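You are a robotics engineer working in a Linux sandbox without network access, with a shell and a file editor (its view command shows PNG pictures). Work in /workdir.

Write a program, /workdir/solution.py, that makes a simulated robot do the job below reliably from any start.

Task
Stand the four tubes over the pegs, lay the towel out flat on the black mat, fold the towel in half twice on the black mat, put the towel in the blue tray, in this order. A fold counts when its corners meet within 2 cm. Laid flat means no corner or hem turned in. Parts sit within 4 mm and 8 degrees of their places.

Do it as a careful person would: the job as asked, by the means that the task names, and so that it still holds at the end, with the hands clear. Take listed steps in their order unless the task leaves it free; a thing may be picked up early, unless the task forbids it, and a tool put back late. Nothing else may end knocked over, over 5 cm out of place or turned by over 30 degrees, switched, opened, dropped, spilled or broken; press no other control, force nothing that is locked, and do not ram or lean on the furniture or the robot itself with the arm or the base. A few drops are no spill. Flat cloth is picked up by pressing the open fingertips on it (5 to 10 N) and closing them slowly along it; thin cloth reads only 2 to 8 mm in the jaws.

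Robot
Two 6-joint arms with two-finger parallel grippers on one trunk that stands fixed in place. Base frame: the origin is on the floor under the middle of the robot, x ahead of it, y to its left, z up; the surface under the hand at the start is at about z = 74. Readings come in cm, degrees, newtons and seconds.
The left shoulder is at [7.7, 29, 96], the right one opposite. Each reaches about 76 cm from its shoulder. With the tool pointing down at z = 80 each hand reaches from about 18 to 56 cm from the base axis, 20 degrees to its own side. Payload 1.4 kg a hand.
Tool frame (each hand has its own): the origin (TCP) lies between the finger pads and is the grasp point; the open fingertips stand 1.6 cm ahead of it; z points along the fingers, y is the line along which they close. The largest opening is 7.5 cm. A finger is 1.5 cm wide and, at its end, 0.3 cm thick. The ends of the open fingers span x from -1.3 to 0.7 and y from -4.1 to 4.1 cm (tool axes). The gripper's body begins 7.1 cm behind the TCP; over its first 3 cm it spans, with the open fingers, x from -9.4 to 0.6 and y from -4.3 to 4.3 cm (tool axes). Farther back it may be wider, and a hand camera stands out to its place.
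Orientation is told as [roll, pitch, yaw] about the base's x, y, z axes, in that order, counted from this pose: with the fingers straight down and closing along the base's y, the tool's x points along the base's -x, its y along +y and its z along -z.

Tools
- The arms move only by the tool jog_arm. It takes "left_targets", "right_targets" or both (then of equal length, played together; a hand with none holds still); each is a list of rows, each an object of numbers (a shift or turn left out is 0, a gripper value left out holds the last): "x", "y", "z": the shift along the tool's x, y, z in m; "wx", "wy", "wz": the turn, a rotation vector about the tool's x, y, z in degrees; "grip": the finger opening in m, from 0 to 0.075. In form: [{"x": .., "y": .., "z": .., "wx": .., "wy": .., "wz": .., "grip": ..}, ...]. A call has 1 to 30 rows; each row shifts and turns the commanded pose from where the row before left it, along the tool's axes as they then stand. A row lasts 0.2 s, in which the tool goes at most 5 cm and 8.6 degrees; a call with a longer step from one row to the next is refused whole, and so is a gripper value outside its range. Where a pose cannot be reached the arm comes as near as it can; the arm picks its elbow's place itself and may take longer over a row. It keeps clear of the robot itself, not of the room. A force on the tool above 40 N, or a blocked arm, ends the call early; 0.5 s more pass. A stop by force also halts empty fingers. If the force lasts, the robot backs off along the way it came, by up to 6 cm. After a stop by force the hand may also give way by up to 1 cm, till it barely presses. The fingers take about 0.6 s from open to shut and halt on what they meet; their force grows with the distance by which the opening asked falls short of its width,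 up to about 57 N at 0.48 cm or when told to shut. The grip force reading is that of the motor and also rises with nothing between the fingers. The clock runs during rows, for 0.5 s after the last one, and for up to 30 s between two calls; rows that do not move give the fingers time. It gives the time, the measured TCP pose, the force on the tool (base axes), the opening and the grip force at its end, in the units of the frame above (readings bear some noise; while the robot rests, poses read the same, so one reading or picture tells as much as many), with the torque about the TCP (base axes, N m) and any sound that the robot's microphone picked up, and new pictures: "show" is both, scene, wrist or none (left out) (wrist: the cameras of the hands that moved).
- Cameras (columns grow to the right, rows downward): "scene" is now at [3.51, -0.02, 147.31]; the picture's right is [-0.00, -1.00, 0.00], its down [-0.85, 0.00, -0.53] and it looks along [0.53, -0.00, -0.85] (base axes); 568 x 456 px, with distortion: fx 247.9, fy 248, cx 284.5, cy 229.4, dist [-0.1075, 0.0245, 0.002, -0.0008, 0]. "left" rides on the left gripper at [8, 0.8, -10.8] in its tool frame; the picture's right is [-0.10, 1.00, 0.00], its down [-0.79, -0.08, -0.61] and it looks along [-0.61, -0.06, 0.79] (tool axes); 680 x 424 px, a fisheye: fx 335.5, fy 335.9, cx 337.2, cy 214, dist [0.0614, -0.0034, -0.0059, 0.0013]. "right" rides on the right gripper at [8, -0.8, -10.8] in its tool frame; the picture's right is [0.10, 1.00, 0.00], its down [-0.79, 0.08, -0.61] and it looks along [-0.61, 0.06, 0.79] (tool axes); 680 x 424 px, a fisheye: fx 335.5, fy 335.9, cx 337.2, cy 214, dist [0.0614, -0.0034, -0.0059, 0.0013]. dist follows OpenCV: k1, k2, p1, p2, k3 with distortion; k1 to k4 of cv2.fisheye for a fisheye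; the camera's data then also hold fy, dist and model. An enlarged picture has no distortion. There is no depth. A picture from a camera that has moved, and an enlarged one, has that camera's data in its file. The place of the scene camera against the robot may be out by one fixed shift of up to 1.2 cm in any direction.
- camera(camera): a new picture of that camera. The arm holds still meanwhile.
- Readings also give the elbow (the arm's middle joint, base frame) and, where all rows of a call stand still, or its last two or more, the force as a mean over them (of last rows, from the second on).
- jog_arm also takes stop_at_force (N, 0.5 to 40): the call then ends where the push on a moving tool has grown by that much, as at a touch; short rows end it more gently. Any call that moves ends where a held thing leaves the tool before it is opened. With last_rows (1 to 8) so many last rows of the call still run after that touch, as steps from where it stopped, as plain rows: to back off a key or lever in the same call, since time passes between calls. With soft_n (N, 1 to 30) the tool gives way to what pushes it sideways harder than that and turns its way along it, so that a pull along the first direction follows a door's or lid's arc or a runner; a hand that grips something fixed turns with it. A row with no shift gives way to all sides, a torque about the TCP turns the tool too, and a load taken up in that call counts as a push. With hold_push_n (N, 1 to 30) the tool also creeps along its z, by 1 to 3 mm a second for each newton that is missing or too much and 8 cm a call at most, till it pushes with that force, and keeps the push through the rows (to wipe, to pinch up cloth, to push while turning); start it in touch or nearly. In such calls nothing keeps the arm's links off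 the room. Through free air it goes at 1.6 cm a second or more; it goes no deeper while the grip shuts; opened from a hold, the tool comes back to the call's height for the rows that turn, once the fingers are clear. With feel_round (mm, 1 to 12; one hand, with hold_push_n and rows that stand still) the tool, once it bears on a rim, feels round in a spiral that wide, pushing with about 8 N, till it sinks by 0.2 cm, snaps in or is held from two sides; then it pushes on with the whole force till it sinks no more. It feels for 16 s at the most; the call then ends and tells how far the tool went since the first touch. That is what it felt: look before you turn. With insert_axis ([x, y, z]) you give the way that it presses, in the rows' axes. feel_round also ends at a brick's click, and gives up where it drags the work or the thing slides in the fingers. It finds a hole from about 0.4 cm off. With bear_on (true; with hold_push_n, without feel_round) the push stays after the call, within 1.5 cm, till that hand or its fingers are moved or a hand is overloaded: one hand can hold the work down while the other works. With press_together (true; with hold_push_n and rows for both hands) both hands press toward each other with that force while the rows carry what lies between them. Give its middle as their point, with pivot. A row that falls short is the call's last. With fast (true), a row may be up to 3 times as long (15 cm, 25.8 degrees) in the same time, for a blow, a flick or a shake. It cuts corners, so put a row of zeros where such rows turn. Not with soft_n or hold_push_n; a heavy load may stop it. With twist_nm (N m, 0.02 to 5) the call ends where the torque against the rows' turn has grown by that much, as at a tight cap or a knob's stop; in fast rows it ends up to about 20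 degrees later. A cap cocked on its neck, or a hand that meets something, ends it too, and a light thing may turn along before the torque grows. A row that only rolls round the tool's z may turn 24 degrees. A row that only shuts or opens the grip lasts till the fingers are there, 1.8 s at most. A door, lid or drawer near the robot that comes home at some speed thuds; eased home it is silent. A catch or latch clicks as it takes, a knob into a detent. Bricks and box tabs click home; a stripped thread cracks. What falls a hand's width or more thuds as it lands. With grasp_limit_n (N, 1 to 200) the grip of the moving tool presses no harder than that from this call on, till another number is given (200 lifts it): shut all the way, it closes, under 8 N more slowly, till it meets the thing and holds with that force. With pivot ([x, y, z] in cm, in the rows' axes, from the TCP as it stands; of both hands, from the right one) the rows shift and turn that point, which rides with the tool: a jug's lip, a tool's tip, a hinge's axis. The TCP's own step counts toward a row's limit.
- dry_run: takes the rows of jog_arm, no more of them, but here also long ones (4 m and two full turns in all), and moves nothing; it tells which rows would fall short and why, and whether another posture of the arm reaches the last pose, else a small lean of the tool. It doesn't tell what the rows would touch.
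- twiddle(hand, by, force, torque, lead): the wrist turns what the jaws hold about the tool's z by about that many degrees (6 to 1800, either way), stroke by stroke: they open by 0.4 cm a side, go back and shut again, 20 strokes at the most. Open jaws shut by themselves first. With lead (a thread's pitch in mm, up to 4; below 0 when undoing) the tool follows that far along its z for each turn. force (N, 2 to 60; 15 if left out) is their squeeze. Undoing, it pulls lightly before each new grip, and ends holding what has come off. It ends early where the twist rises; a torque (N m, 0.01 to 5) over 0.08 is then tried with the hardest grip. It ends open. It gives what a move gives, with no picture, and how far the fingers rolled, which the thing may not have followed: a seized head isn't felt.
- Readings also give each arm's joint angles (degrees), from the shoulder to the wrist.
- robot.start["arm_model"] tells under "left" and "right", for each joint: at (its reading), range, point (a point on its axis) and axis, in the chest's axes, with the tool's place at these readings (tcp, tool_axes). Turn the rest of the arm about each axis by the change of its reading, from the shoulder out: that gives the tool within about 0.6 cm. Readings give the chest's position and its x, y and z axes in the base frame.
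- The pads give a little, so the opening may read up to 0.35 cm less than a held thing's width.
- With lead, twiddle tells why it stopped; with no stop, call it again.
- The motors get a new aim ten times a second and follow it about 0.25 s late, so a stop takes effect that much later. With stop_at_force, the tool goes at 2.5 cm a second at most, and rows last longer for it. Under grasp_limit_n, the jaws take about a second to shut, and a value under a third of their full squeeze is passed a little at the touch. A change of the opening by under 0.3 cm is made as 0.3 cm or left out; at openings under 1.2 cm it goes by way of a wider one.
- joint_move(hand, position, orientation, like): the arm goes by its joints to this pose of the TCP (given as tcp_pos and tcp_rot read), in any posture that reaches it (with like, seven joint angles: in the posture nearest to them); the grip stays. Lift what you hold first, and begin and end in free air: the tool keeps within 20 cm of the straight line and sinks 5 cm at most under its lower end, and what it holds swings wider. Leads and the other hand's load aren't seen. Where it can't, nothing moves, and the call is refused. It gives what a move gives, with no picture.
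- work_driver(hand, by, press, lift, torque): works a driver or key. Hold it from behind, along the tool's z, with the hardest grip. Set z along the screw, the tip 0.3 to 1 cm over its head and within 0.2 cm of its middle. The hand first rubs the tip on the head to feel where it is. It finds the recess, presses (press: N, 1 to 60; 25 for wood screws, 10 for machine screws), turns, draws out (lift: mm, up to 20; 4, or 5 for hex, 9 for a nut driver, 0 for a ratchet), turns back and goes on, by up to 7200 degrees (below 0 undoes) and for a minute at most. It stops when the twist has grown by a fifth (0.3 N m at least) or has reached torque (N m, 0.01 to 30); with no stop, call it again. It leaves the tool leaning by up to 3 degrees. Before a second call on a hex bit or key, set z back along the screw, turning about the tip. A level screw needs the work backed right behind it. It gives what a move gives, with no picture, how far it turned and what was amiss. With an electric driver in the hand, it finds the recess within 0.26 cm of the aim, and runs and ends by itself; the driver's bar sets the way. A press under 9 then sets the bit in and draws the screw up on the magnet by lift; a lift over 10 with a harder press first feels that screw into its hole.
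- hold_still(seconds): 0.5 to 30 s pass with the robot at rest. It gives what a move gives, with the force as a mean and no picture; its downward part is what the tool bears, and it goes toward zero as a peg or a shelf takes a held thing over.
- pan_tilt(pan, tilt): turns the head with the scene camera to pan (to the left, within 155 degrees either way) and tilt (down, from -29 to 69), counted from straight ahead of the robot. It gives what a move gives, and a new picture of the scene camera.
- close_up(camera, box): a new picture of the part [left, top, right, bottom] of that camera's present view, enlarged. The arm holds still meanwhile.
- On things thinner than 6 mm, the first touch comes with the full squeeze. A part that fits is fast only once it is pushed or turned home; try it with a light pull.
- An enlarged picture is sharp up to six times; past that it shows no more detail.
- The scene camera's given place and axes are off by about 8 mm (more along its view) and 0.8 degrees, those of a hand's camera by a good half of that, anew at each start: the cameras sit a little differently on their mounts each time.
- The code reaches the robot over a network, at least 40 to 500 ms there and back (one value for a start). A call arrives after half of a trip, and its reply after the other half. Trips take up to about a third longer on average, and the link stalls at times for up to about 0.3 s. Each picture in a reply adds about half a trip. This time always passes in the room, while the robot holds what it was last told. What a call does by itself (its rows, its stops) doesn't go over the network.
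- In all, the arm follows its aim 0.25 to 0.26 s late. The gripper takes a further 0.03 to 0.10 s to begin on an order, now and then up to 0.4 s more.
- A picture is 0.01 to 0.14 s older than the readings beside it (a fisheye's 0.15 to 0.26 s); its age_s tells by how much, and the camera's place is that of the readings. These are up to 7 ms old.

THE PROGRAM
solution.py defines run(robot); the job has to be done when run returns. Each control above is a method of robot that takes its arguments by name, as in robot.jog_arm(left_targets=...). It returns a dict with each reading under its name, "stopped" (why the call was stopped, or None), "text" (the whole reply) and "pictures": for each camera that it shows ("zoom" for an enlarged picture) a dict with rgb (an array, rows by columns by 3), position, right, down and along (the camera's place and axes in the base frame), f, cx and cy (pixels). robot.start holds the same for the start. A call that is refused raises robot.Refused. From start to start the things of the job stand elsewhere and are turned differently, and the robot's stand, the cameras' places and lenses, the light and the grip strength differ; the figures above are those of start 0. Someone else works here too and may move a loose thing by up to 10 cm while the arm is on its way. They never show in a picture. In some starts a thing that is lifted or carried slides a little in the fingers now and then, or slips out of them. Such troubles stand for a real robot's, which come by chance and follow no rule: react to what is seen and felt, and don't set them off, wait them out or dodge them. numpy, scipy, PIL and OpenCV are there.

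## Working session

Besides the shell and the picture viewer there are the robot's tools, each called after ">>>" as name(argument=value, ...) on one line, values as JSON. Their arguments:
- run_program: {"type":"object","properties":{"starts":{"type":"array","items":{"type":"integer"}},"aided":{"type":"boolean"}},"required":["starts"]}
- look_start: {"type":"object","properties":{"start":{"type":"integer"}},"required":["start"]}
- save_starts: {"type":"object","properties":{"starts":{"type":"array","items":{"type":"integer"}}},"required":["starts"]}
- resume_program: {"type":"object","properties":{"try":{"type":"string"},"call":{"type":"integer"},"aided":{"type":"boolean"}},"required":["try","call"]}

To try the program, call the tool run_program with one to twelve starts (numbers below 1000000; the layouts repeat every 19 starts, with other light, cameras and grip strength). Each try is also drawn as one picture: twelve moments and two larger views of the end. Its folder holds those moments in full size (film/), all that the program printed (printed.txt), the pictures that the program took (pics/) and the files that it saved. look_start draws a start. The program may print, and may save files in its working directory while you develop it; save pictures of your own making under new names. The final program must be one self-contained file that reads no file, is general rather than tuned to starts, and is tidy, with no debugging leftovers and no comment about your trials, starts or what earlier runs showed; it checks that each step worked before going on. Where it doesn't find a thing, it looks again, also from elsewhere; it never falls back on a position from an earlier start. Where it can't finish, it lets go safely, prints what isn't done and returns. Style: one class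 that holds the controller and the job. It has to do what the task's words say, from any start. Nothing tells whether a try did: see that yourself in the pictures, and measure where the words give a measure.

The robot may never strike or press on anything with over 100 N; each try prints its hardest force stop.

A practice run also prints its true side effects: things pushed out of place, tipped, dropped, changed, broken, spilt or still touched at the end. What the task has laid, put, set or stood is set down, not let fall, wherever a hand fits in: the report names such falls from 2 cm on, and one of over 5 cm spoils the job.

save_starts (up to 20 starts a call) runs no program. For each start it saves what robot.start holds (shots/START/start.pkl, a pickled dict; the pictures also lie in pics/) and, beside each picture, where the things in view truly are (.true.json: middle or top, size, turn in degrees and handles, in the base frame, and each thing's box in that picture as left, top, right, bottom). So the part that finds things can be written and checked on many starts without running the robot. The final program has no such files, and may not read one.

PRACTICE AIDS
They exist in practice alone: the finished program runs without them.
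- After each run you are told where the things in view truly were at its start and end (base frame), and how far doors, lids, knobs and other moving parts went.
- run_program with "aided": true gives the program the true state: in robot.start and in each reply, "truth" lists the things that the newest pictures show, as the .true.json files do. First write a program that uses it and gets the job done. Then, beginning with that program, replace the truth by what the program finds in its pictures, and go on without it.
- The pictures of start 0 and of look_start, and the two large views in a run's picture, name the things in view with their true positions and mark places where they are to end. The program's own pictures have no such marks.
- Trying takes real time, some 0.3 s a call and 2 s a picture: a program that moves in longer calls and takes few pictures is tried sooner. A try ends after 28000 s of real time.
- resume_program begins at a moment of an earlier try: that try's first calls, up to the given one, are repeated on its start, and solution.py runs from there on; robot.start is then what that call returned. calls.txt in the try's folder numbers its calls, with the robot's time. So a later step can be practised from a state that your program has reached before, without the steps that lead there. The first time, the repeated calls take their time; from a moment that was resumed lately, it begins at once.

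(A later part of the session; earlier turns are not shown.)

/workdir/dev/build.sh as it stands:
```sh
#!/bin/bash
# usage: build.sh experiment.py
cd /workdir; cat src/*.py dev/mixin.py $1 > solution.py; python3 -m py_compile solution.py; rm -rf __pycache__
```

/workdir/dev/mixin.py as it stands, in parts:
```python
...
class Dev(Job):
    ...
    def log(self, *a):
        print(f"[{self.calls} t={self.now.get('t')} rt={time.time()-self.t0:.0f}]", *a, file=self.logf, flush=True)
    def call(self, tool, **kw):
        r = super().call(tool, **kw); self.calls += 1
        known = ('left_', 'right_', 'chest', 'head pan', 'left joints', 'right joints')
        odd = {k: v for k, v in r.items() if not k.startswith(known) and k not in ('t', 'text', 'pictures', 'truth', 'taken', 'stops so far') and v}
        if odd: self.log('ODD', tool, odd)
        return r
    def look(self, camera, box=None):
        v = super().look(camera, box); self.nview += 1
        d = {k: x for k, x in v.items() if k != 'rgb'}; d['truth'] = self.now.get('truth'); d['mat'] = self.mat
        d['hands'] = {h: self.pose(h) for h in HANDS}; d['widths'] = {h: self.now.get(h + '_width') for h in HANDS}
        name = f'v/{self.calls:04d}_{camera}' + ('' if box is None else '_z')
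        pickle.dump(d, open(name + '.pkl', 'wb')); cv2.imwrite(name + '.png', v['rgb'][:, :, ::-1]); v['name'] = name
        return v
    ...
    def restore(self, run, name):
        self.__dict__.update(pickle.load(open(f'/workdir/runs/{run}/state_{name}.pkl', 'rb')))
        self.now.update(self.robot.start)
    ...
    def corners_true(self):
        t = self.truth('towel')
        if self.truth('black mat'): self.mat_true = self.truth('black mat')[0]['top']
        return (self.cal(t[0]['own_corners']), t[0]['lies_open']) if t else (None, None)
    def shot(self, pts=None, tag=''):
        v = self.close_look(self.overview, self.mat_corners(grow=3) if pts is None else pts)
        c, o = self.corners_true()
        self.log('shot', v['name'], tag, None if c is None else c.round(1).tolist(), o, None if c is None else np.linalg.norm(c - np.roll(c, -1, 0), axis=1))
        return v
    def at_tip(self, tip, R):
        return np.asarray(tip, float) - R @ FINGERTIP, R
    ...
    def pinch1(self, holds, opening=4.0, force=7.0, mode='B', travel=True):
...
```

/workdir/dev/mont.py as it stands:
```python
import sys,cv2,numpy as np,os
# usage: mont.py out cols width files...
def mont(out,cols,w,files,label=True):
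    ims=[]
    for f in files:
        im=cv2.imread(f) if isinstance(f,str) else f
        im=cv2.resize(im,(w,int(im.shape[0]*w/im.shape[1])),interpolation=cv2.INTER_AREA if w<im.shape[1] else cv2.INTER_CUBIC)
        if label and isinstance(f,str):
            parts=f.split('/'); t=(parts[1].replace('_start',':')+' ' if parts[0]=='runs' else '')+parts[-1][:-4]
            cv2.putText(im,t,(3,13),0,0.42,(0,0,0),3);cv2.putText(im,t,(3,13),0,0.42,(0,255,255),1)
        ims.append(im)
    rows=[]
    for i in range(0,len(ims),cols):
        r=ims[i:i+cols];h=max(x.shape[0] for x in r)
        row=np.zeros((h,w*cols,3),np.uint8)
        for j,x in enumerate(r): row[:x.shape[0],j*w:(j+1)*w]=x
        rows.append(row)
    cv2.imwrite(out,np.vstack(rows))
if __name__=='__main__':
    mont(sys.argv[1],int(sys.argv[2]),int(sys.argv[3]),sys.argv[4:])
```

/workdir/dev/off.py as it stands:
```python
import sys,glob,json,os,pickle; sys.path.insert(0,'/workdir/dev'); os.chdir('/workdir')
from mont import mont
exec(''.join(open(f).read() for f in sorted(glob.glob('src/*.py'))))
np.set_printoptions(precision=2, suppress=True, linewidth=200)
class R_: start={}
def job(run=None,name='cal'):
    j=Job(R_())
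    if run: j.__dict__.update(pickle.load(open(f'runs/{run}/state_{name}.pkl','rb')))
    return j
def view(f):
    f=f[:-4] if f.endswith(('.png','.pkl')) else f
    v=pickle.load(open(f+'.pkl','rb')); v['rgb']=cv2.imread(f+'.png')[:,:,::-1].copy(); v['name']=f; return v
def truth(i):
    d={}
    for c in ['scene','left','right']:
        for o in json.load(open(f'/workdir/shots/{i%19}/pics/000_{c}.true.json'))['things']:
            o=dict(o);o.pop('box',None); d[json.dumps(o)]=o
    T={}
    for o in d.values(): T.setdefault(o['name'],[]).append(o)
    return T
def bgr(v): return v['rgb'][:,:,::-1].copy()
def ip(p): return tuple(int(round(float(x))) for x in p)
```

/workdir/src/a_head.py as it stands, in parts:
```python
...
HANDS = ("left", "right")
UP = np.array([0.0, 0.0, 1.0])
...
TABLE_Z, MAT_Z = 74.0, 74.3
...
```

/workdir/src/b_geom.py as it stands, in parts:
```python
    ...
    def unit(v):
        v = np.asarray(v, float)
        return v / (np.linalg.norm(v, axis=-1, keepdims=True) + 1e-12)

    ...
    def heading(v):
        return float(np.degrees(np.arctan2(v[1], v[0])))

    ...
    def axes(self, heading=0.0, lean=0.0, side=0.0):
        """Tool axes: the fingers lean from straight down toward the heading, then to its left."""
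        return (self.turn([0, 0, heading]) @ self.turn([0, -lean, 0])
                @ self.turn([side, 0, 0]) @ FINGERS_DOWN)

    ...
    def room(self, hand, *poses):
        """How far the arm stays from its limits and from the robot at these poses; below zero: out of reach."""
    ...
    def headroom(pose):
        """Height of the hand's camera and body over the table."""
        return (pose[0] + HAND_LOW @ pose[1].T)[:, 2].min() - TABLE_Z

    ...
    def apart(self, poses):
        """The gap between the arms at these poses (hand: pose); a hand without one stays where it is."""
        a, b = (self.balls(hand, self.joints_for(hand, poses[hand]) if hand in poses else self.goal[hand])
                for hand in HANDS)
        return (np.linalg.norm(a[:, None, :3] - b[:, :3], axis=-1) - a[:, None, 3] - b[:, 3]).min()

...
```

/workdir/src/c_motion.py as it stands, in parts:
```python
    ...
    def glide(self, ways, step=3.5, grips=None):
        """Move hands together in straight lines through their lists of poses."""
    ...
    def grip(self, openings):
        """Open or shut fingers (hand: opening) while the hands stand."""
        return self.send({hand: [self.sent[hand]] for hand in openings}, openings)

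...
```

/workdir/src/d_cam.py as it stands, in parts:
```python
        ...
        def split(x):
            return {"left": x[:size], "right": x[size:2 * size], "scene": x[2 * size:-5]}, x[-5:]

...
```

View /workdir/pics/m.png

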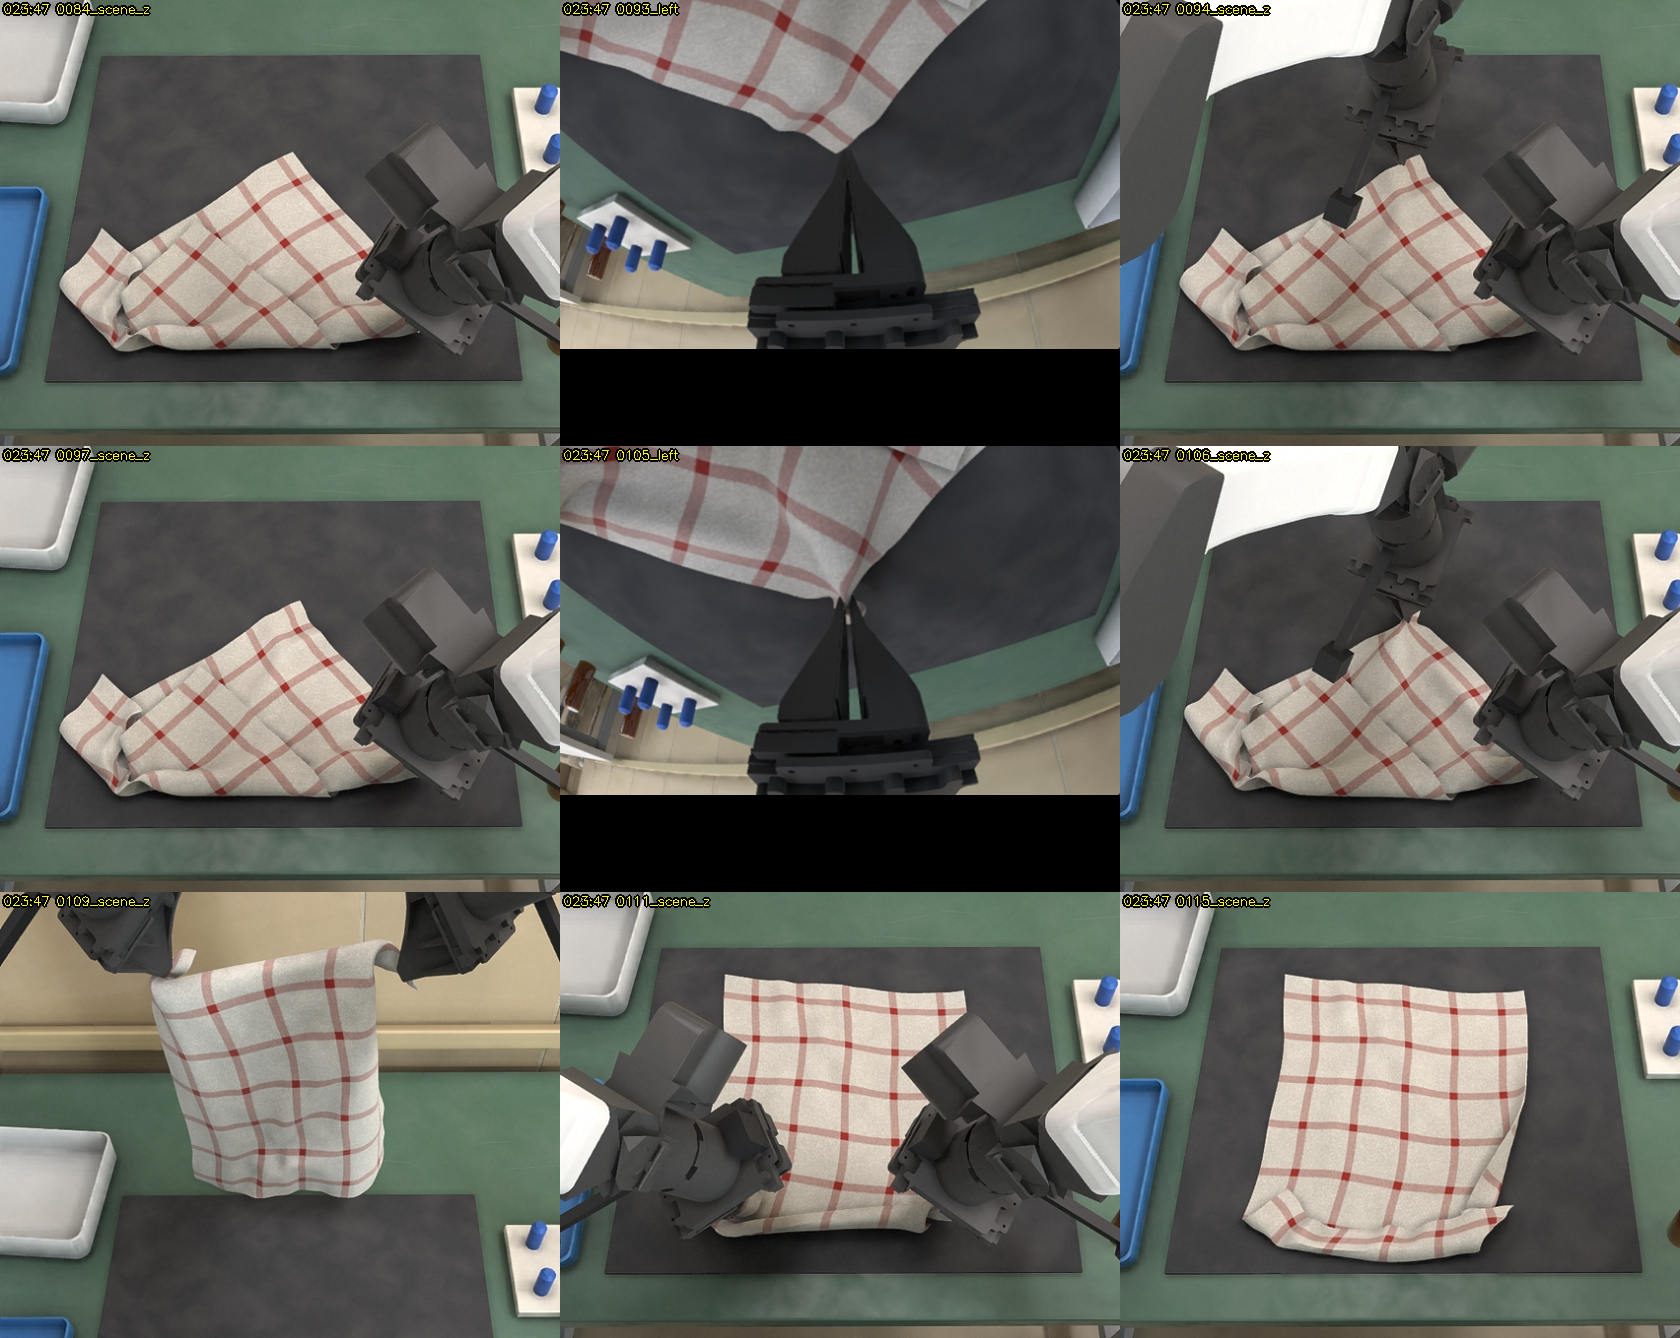

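```bash
cd /workdir; cat > dev/t6.py <<'EOF'
exec(open('/workdir/dev/off.py').read())
j=job()
for h,s in (('left',1),):
  for y in (4,10,16):
    for x,z in ((22,31),(26,31),(30,31),(34,31),(26,27),(30,22),(36,17),(44,10),(52,2),(58,2),(62,2)):
        out=[]
        for hd in (0,-20,-45,-70,-90):
            ok=[ln for ln in range(-20,91,10) if j.room(h,j.at_tip([x,y,MAT_Z+z],j.axes(hd,ln)))>3 and j.headroom(j.at_tip([x,y,MAT_Z+z],j.axes(hd,ln)))>1]
            out.append(f'{hd}:{ok[0]}..{ok[-1]}' if ok else f'{hd}:-')
        print(y,x,z,'  '.join(out))
EOF
python3 dev/t6.py
```

```text
4 22 31 0:30..70  -20:20..90  -45:20..90  -70:20..90  -90:20..90
4 26 31 0:30..80  -20:20..90  -45:20..90  -70:20..90  -90:20..90
4 30 31 0:30..90  -20:20..90  -45:20..90  -70:20..90  -90:20..90
4 34 31 0:30..90  -20:20..90  -45:20..90  -70:20..90  -90:30..90
4 26 27 0:10..80  -20:10..90  -45:10..90  -70:10..90  -90:10..90
4 30 22 0:0..80  -20:0..80  -45:0..80  -70:0..90  -90:0..90
4 36 17 0:0..80  -20:0..80  -45:0..80  -70:0..80  -90:0..90
4 44 10 0:0..80  -20:0..80  -45:0..80  -70:0..80  -90:0..80
4 52 2 0:10..50  -20:10..50  -45:10..50  -70:10..50  -90:10..50
4 58 2 0:30..50  -20:30..50  -45:30..50  -70:30..50  -90:40..50
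4 62 2 0:40..50  -20:30..50  -45:30..50  -70:40..50  -90:-
10 22 31 0:30..70  -20:20..90  -45:20..80  -70:20..90  -90:20..90
10 26 31 0:20..90  -20:20..90  -45:20..90  -70:20..90  -90:20..90
10 30 31 0:20..90  -20:20..90  -45:20..90  -70:20..90  -90:20..80
10 34 31 0:20..90  -20:20..90  -45:20..90  -70:20..90  -90:30..80
10 26 27 0:10..90  -20:10..90  -45:10..80  -70:10..90  -90:10..90
10 30 22 0:0..80  -20:0..80  -45:0..80  -70:0..80  -90:-10..80
10 36 17 0:-10..80  -20:0..80  -45:0..80  -70:-10..80  -90:-10..80
10 44 10 0:0..80  -20:0..70  -45:0..80  -70:-10..80  -90:-10..80
10 52 2 0:10..50  -20:10..50  -45:10..50  -70:10..50  -90:0..50
10 58 2 0:20..50  -20:20..50  -45:20..50  -70:20..50  -90:30..50
10 62 2 0:30..50  -20:30..50  -45:30..50  -70:40..50  -90:-
16 22 31 0:20..70  -20:20..80  -45:20..70  -70:20..80  -90:30..50
16 26 31 0:20..90  -20:20..80  -45:20..80  -70:20..90  -90:30..60
16 30 31 0:20..90  -20:20..90  -45:20..90  -70:20..90  -90:30..60
16 34 31 0:20..90  -20:20..90  -45:20..90  -70:20..90  -90:40..60
16 26 27 0:10..90  -20:10..80  -45:10..70  -70:10..90  -90:10..70
16 30 22 0:-10..80  -20:0..70  -45:0..70  -70:-10..90  -90:-10..70
16 36 17 0:-10..80  -20:-10..70  -45:-10..70  -70:-10..80  -90:-20..70
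16 44 10 0:-10..70  -20:-10..70  -45:-10..80  -70:-10..80  -90:-20..70
16 52 2 0:0..50  -20:0..50  -45:0..50  -70:0..50  -90:-20..50
16 58 2 0:20..50  -20:20..50  -45:20..50  -70:20..50  -90:20..50
16 62 2 0:20..50  -20:20..50  -45:30..50  -70:30..50  -90:-
```

```bash
cd /workdir; cat > dev/e15.py <<'EOF'
def run(robot):
    j=Dev(robot); j.restore('023_start47','flat'); v=j.shot(None,'flat'); c,_=j.corners_true()
    no=int(os.getcwd().split('/')[-1][:3])
    C=[(0,1.5,1.0,4.5,'A'),(-45,1.3,1.3,5,'A'),(-90,1.0,1.5,4.5,'A')] if no%2==0 else [(0,1.5,2.7,4.5,'A'),(-90,2.7,1.5,4.5,'A'),(0,1.5,0.3,4.5,'C')]
    for hd,dx,dy,op,mode in C:
        ey=j.unit((c[0]-c[3])*[1,1,0]); ex=np.cross(ey,UP); yaw=j.heading(ex)
        H={}
        for h,s,k in (('left',1,0),('right',-1,3)):
            t=c[k]-dx*ex-s*dy*ey; t[2]=MAT_Z
            H[h]=(t,j.axes(yaw+s*hd,25))
        j.log('CONFIG',hd,dx,dy,op,mode,[j.room(h,j.at_tip(*H[h])) for h in H],j.apart({h:j.at_tip(*H[h]) for h in H}))
        j.pinch1(H,opening=op,mode=mode); j.call('hold_still',seconds=0.5)
        for h in HANDS: j.look(h,[200,60,480,260])
        c,_=j.corners_true(); j.log('corners',c[[0,3]])
        j.glide({h:[j.at_tip(H[h][0]+0.7*UP,H[h][1])] for h in H},step=1.5); j.grip(dict.fromkeys(HANDS,4.5))
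        j.glide({h:[j.at_tip(H[h][0]+5*UP,H[h][1]),j.at_tip(H[h][0]+[-4,12*(1 if h=='left' else -1),12],H[h][1])] for h in H})
        v=j.shot(None,'released'); c,_=j.corners_true()
EOF
dev/build.sh dev/e15.py
```

```text
(no output)
```

>>> resume_program(try="023_start47", call=115, aided=true)

```text
start 47: the program ran to its end; ended at 253 s after 49 calls; force stops 0; side effects: none; picture: runs/024_start47/film.png
truly, at the start (base frame, cm): peg drainer middle [50.0, -26.0, 76.5], turned -90.0 degrees; rinsed tube middle [41.2, -34.0, 77.3], turned 91.0 degrees; rinsed tube middle [51.0, -35.9, 77.3], turned 35.0 degrees; rinsed tube middle [28.5, -21.5, 77.3], turned -97.0 degrees; rinsed tube middle [35.5, -31.8, 77.3], turned -23.0 degrees; towel middle [60.1, 36.0, 75.9], its own corners [[56.2, 41.8, 77.2], [54.0, 27.8, 74.5], [67.3, 26.5, 74.5], [68.1, 43.6, 74.8]], 30% lying open; black mat top [43.0, 3.5, 74.3], turned -90.0 degrees; tray top [34.5, 38.0, 74.4], turned -90.0 degrees; blue tray middle [34.5, 38.0, 75.1], turned -90.0 degrees
truly, at the end (base frame, cm): peg drainer middle [50.0, -26.0, 76.5], turned -90.0 degrees; rinsed tube middle [41.2, -34.0, 77.3], turned 91.0 degrees; rinsed tube middle [51.0, -35.9, 77.3], turned 35.0 degrees; rinsed tube middle [28.5, -21.5, 77.3], turned -97.0 degrees; rinsed tube middle [35.5, -31.8, 77.3], turned -23.0 degrees; towel middle [42.4, 3.8, 74.7], its own corners [[59.6, 15.4, 74.8], [35.5, 13.5, 74.5], [34.3, -7.3, 75.2], [55.0, -6.3, 74.4]], 79% lying open; black mat top [43.0, 3.5, 74.3], turned -90.0 degrees; tray top [34.5, 38.0, 74.4], turned -90.0 degrees; low tub middle [60.4, 35.8, 76.0], turned -94.0 degrees; blue tray middle [34.5, 38.0, 75.1], turned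 -90.0 degrees
```

>>> resume_program(try="023_start47", call=115, aided=true)

```text
start 47: the program ran to its end; ended at 278 s after 50 calls; force stops 0; side effects: none; picture: runs/025_start47/film.png
truly, at the start (base frame, cm): peg drainer middle [50.0, -26.0, 76.5], turned -90.0 degrees; rinsed tube middle [41.2, -34.0, 77.3], turned 91.0 degrees; rinsed tube middle [51.0, -35.9, 77.3], turned 35.0 degrees; rinsed tube middle [28.5, -21.5, 77.3], turned -97.0 degrees; rinsed tube middle [35.5, -31.8, 77.3], turned -23.0 degrees; towel middle [60.1, 36.0, 75.9], its own corners [[56.2, 41.8, 77.2], [54.0, 27.8, 74.5], [67.3, 26.5, 74.5], [68.1, 43.6, 74.8]], 30% lying open; black mat top [43.0, 3.5, 74.3], turned -90.0 degrees; tray top [34.5, 38.0, 74.4], turned -90.0 degrees; blue tray middle [34.5, 38.0, 75.1], turned -90.0 degrees
truly, at the end (base frame, cm): peg drainer middle [50.0, -26.0, 76.5], turned -90.0 degrees; rinsed tube middle [41.2, -34.0, 77.3], turned 91.0 degrees; rinsed tube middle [51.0, -35.9, 77.3], turned 35.0 degrees; rinsed tube middle [28.5, -21.5, 77.3], turned -97.0 degrees; rinsed tube middle [35.5, -31.8, 77.3], turned -23.0 degrees; towel middle [40.8, 4.6, 74.8], its own corners [[57.7, 16.0, 74.8], [34.8, 14.3, 74.5], [32.5, -6.4, 75.3], [54.6, -7.1, 74.9]], 74% lying open; black mat top [43.0, 3.5, 74.3], turned -90.0 degrees; tray top [34.5, 38.0, 74.4], turned -90.0 degrees; low tub middle [60.4, 35.8, 76.0], turned -94.0 degrees; blue tray middle [34.5, 38.0, 75.1], turned -90.0 degrees
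```

```bash
cd /workdir; cat runs/024*/log.txt runs/025*/log.txt | grep -v push | cut -c1-240; python3 dev/mont.py pics/m.png 6 300 $(ls runs/024*/v/*.png | tail -n +2) $(ls runs/025*/v/*.png | tail -n +2)
```

```text
[116 t=193.4 rt=1] shot v/0116_scene_z flat [[56.2, 17.0, 75.0], [32.1, 14.4, 74.5], [30.2, -6.3, 75.3], [53.9, -8.5, 75.1]] 0.83 [24.24 20.8  23.8  25.6 ]
[116 t=193.4 rt=1] CONFIG 0 1.5 1.0 4.5 A [np.float64(64.70250136649658), np.float64(58.077525168197894)] 8.417765706530925
[124 t=205.2 rt=18] shut A left p [53.93 14.53 75.85] tip [54.62 14.39 74.41] err [ 0.01 -1.66  0.1 ] dq [-1.05 -0.26  0.69 -2.01 -2.24 -0.15] F [ 2.7 -2.8 10.1] w 0.2 g 53.6
[124 t=205.2 rt=18] shut A right p [51.8  -6.68 75.74] tip [52.49 -6.68 74.29] err [-0.    0.63 -0.01] dq [-0.   -0.59  1.44 -2.27  1.82  0.44] F [-1.6  0.8 10.5] w 0.22 g 54.1
[125 t=206.8 rt=24] lifted left p [53.65 14.67 78.55] tip [54.31 14.53 77.1 ] err [-0.27 -1.53 -0.2 ] dq [-0.96  0.44 -0.3  -0.31 -2.33 -0.17] F [ 0.7 -1.9 -4.2] w 0.2 g 53.6
[125 t=206.8 rt=24] lifted right p [51.72 -6.77 78.65] tip [52.39 -6.78 77.2 ] err [-0.09  0.55 -0.1 ] dq [ 0.03 -0.22  0.73 -1.22  1.61  0.46] F [ 2.5  3.6 -4.4] w 0.21 g 53.7
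[128 t=208.0 rt=31] corners [[55.68 14.3  76.8 ]
 [53.28 -6.8  77.  ]]
[132 t=213.0 rt=40] shot v/0132_scene_z released [[56.5, 15.1, 74.5], [32.6, 14.4, 74.5], [30.7, -6.4, 75.2], [54.2, -8.1, 74.4]] 0.81 [23.91 20.9  23.57 23.31]
[132 t=213.0 rt=40] CONFIG -45 1.3 1.3 5 A [np.float64(57.5754748759323), np.float64(60.8433073404715)] 6.242214417198372
[139 t=223.0 rt=56] shut A left p [53.36 13.34 75.76] tip [53.72 12.77 74.31] err [-1.27 -1.11  0.01] dq [-0.72 -0.19  0.18  1.78 -2.3  -1.7 ] F [-2.1 -1.5 13. ] w 0.21 g 54.2
[139 t=223.0 rt=56] shut A right p [51.11 -5.88 75.71] tip [51.57 -5.41 74.25] err [-1.39  1.23 -0.04] dq [ 1.21 -0.57  1.06  0.49  1.96  0.73] F [-0.6  2.5 11.2] w 0.22 g 54.4
[140 t=224.7 rt=62] lifted left p [54.2  13.64 78.34] tip [54.6  13.09 76.89] err [-0.43 -0.82 -0.41] dq [-0.53  0.64 -0.23  0.06 -1.09 -1.72] F [ 1.3 -1.4 -4.2] w 0.2 g 54.2
[140 t=224.7 rt=62] lifted right p [51.96 -6.33 78.77] tip [52.46 -5.87 77.32] err [-0.53  0.78  0.02] dq [ 0.64 -0.27  0.5  -0.25  1.05  0.75] F [-0.2  0.8 -4.3] w 0.22 g 53.9
[143 t=225.9 rt=68] corners [[54.48 12.8  77.2 ]
 [52.48 -5.4  77.2 ]]
[147 t=231.2 rt=80] shot v/0147_scene_z released [[57.2, 14.4, 74.8], [34.1, 14.2, 74.5], [32.1, -6.6, 75.2], [54.4, -7.4, 74.4]] 0.81 [23.1  20.91 22.33 21.98]
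[147 t=231.2 rt=80] CONFIG -90 1.0 1.5 4.5 A [np.float64(20.26315190567501), np.float64(41.36480474820287)] 4.8138859833167436
[156 t=243.9 rt=104] shut A left p [54.51 14.03 75.75] tip [54.33 13.37 74.31] err [-1.57  0.32  0.  ] dq [ 0.08  0.11 -0.16  3.62 -0.49 -1.43] F [-3.2 -0.1 12.4] w 0.18 g 54.0
[156 t=243.9 rt=104] shut A right p [51.95 -6.33 75.66] tip [51.94 -5.66 74.2 ] err [-1.54  0.13 -0.09] dq [ 0.36 -0.05  0.14  3.05  1.42 -0.18] F [ 6.1  4.  13.4] w 0.24 g 54.0
[157 t=245.6 rt=110] lifted left p [55.62 13.86 78.15] tip [55.5  13.19 76.7 ] err [-0.47  0.15 -0.6 ] dq [ 0.17  1.08 -0.78  0.96 -0.38 -1.24] F [ 3.6 -1.  -4.4] w 0.17 g 54.2
[157 t=245.6 rt=110] lifted right p [52.93 -6.34 78.29] tip [52.99 -5.67 76.84] err [-0.56  0.12 -0.46] dq [ 0.28  0.31  0.35  0.47  0.31 -0.36] F [ 0.   1.5 -3.7] w 0.24 g 54.5
[160 t=246.7 rt=116] corners [[55.68 15.5  79.3 ]
 [52.78 -5.9  76.7 ]]
[164 t=253.1 rt=132] shot v/0164_scene_z released [[59.0, 15.5, 74.8], [34.9, 13.6, 74.5], [33.7, -7.2, 75.2], [54.4, -6.2, 74.4]] 0.79 [24.18 20.85 20.74 22.19]
[116 t=193.4 rt=1] shot v/0116_scene_z flat [[56.2, 17.0, 75.0], [32.1, 14.4, 74.5], [30.2, -6.3, 75.3], [53.9, -8.5, 75.1]] 0.83 [24.24 20.8  23.8  25.6 ]
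[116 t=193.4 rt=1] CONFIG 0 1.5 2.7 4.5 A [np.float64(64.26444764621182), np.float64(56.110396026059036)] 5.020305180400679
[125 t=211.2 rt=33] shut A left p [53.89 13.9  75.88] tip [54.58 13.81 74.44] err [ 0.12 -0.6   0.13] dq [-0.26 -0.22  0.31 -1.03 -1.05  0.07] F [-4.3  0.5 11.2] w 0.24 g 21.2
[125 t=211.2 rt=33] shut A right p [51.88 -5.24 75.75] tip [52.57 -5.29 74.3 ] err [-0.07  0.38 -0.  ] dq [ 0.46 -0.31  0.79 -1.15 -0.2   0.07] F [-2.2 -1.5  9.7] w 0.21 g 38.5
[126 t=212.9 rt=38] lifted left p [53.55 13.76 78.54] tip [54.21 13.64 77.09] err [-0.21 -0.74 -0.21] dq [-0.28  0.24  0.04 -0.3  -1.84  0.06] F [-2.8 -1.1 -4.6] w 0.22 g 20.9
[126 t=212.9 rt=38] lifted right p [51.96 -5.1  78.67] tip [52.64 -5.14 77.22] err [ 0.    0.52 -0.08] dq [ 0.39  0.03  0.26 -0.96  0.29  0.19] F [ 2.6  1.8 -4. ] w 0.21 g 37.7
[129 t=214.1 rt=44] corners [[55.28 13.5  77.5 ]
 [53.78 -5.8  75.8 ]]
[133 t=219.4 rt=53] shot v/0133_scene_z released [[56.5, 15.7, 75.7], [33.0, 14.4, 74.5], [30.6, -6.2, 75.3], [54.1, -5.6, 74.4]] 0.78 [23.57 20.75 23.52 21.47]
[133 t=219.4 rt=53] CONFIG -90 2.7 1.5 4.5 A [np.float64(31.31284821826793), np.float64(46.371144576048415)] 4.23891233533888
[140 t=234.8 rt=83] shut A left p [53.81 15.43 75.85] tip [53.76 14.77 74.4 ] err [0.11 0.25 0.1 ] dq [ 0.14 -0.6   0.9  -0.79  0.51 -0.08] F [-2.2  0.2 10.2] w 0.39 g 6.6
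[140 t=234.8 rt=83] shut A right p [51.45 -4.73 75.71] tip [51.54 -4.07 74.26] err [-0.04 -0.25 -0.04] dq [-0.07 -0.58  1.21 -0.83 -0.51  0.19] F [-2.9 -1.2 10.1] w 0.2 g 53.7
[141 t=236.5 rt=88] lifted left p [53.58 15.39 78.38] tip [53.49 14.72 76.93] err [-0.12  0.21 -0.37] dq [ 0.12  0.67 -0.49  0.53  0.21 -0.  ] F [-1.6  0.7 -3.8] w 0.22 g 54.0
[141 t=236.5 rt=88] lifted right p [51.27 -4.84 78.21] tip [51.33 -4.18 76.75] err [-0.22 -0.35 -0.54] dq [-0.14  0.58 -0.    0.43 -0.31  0.22] F [-2.3 -0.5 -4.8] w 0.2 g 54.0
[144 t=237.7 rt=93] corners [[53.48 16.7  77.3 ]
 [53.28 -8.   75.6 ]]
[148 t=243.1 rt=104] shot v/0148_scene_z released [[56.4, 16.5, 74.7], [34.0, 14.4, 74.5], [32.0, -6.3, 75.3], [53.8, -7.8, 74.4]] 0.75 [22.5  20.81 21.87 24.44]
[148 t=243.1 rt=104] CONFIG 0 1.5 0.3 4.5 C [np.float64(65.02977828846454), np.float64(57.64437539984597)] 8.652024674813394
[157 t=270.0 rt=160] shut C left p [54.25 14.9  75.84] tip [54.93 14.74 74.41] err [ 0.06 -1.53  0.09] dq [-0.76 -0.1   0.34 -1.62 -2.57 -0.3 ] F [-4.6 -0.2 10.9] w 0.18 g 54.5
[157 t=270.0 rt=160] shut C right p [51.82 -6.31 75.7 ] tip [52.52 -6.33 74.26] err [ 0.17  0.97 -0.05] dq [ 0.52 -0.15  0.79 -2.42  0.93  0.46] F [-0.7 -0.1 10. ] w 0.36 g 15.5
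[158 t=271.6 rt=166] lifted left p [53.74 15.1  78.34] tip [54.39 14.96 76.88] err [-0.44 -1.33 -0.41] dq [-0.78  0.48  0.06 -0.31 -2.36 -0.32] F [-2.3 -0.7 -3.7] w 0.17 g 54.0
[158 t=271.6 rt=166] lifted right p [51.54 -6.67 78.64] tip [52.21 -6.72 77.19] err [-0.11  0.6  -0.11] dq [ 0.45  0.13  0.08 -0.57  0.52  0.48] F [ 5.3  2.7 -4. ] w 0.29 g 11.7
[161 t=272.8 rt=172] corners [[56.58 15.7  75.7 ]
 [53.28 -6.7  78.4 ]]
[165 t=277.9 rt=182] shot v/0165_scene_z released [[57.1, 16.1, 74.8], [34.2, 14.4, 74.5], [31.9, -6.3, 75.3], [54.0, -7.0, 74.9]] 0.74 [22.96 20.84 22.11 23.31]
```

View /workdir/pics/m.png

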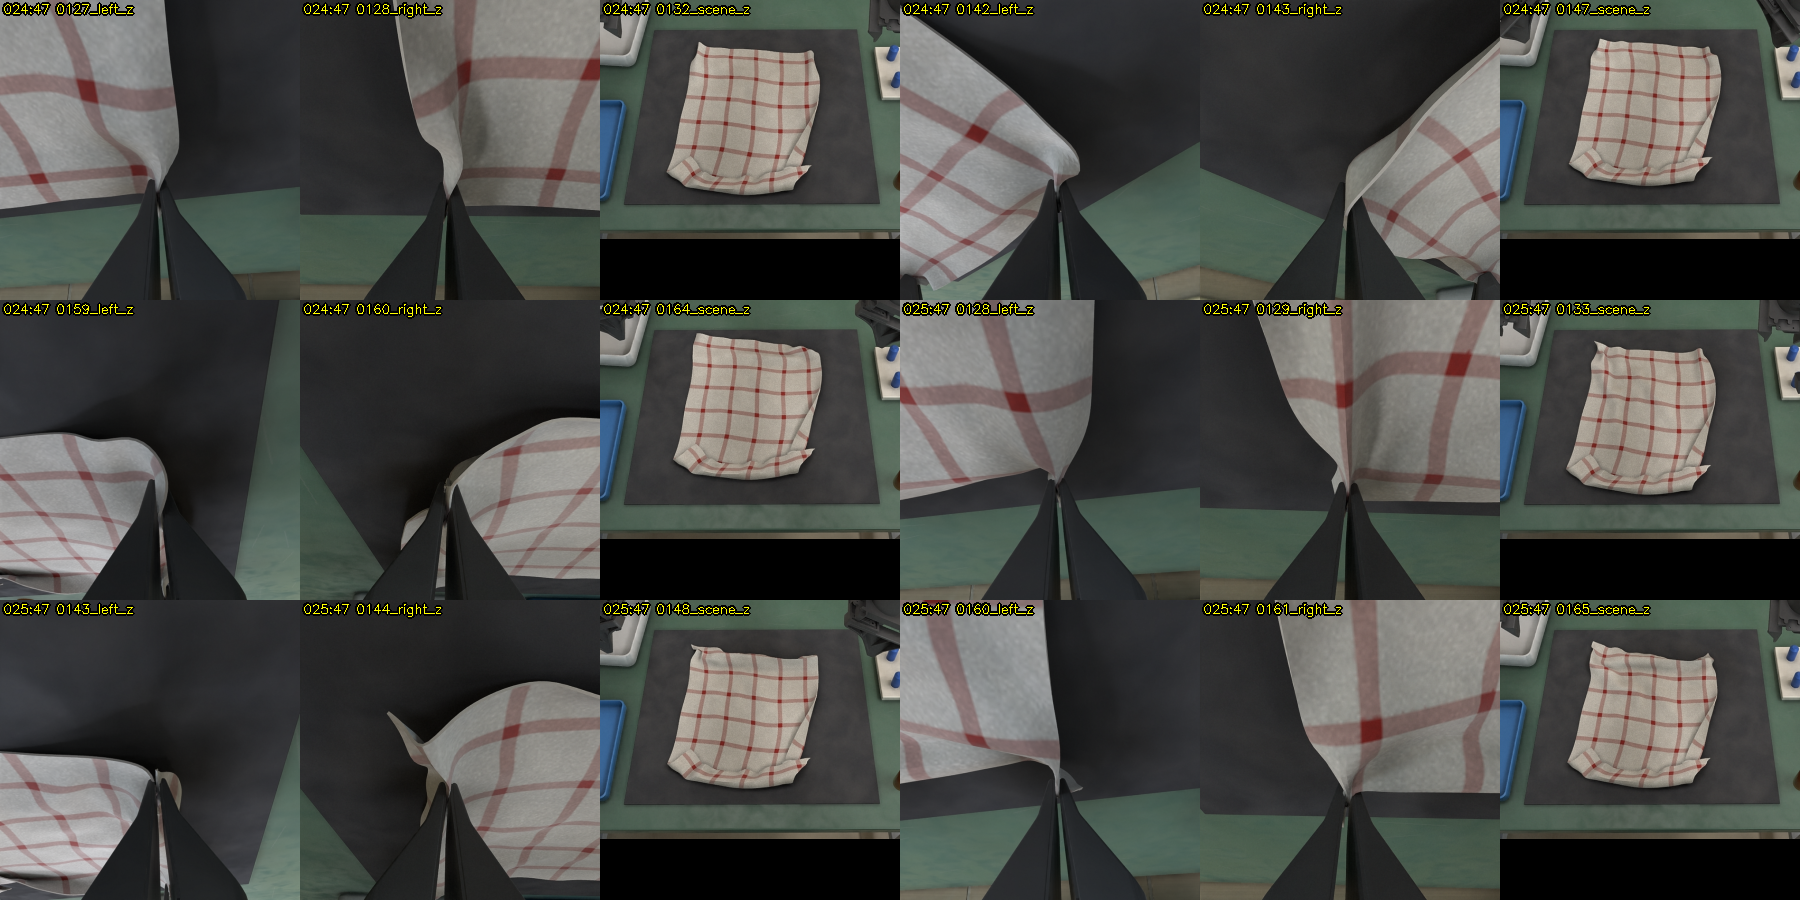

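```bash
cd /workdir; python3 - <<'EOF'
exec(open('/workdir/dev/off.py').read())
ims=[]
for f in ['024_start47/v/0116','024_start47/v/0132','024_start47/v/0147','024_start47/v/0164','025_start47/v/0133','025_start47/v/0148']:
    im=cv2.imread('runs/'+f+'_scene_z.png'); h,w=im.shape[:2]; print(im.shape)
    ims.append(im[int(h*.13):int(h*.42),int(w*.24):int(w*.8)])
mont('pics/m.png',2,900,ims)
EOF
```

```text
(453, 568, 3)
(453, 568, 3)
(453, 568, 3)
(453, 568, 3)
(453, 568, 3)
(453, 568, 3)
```

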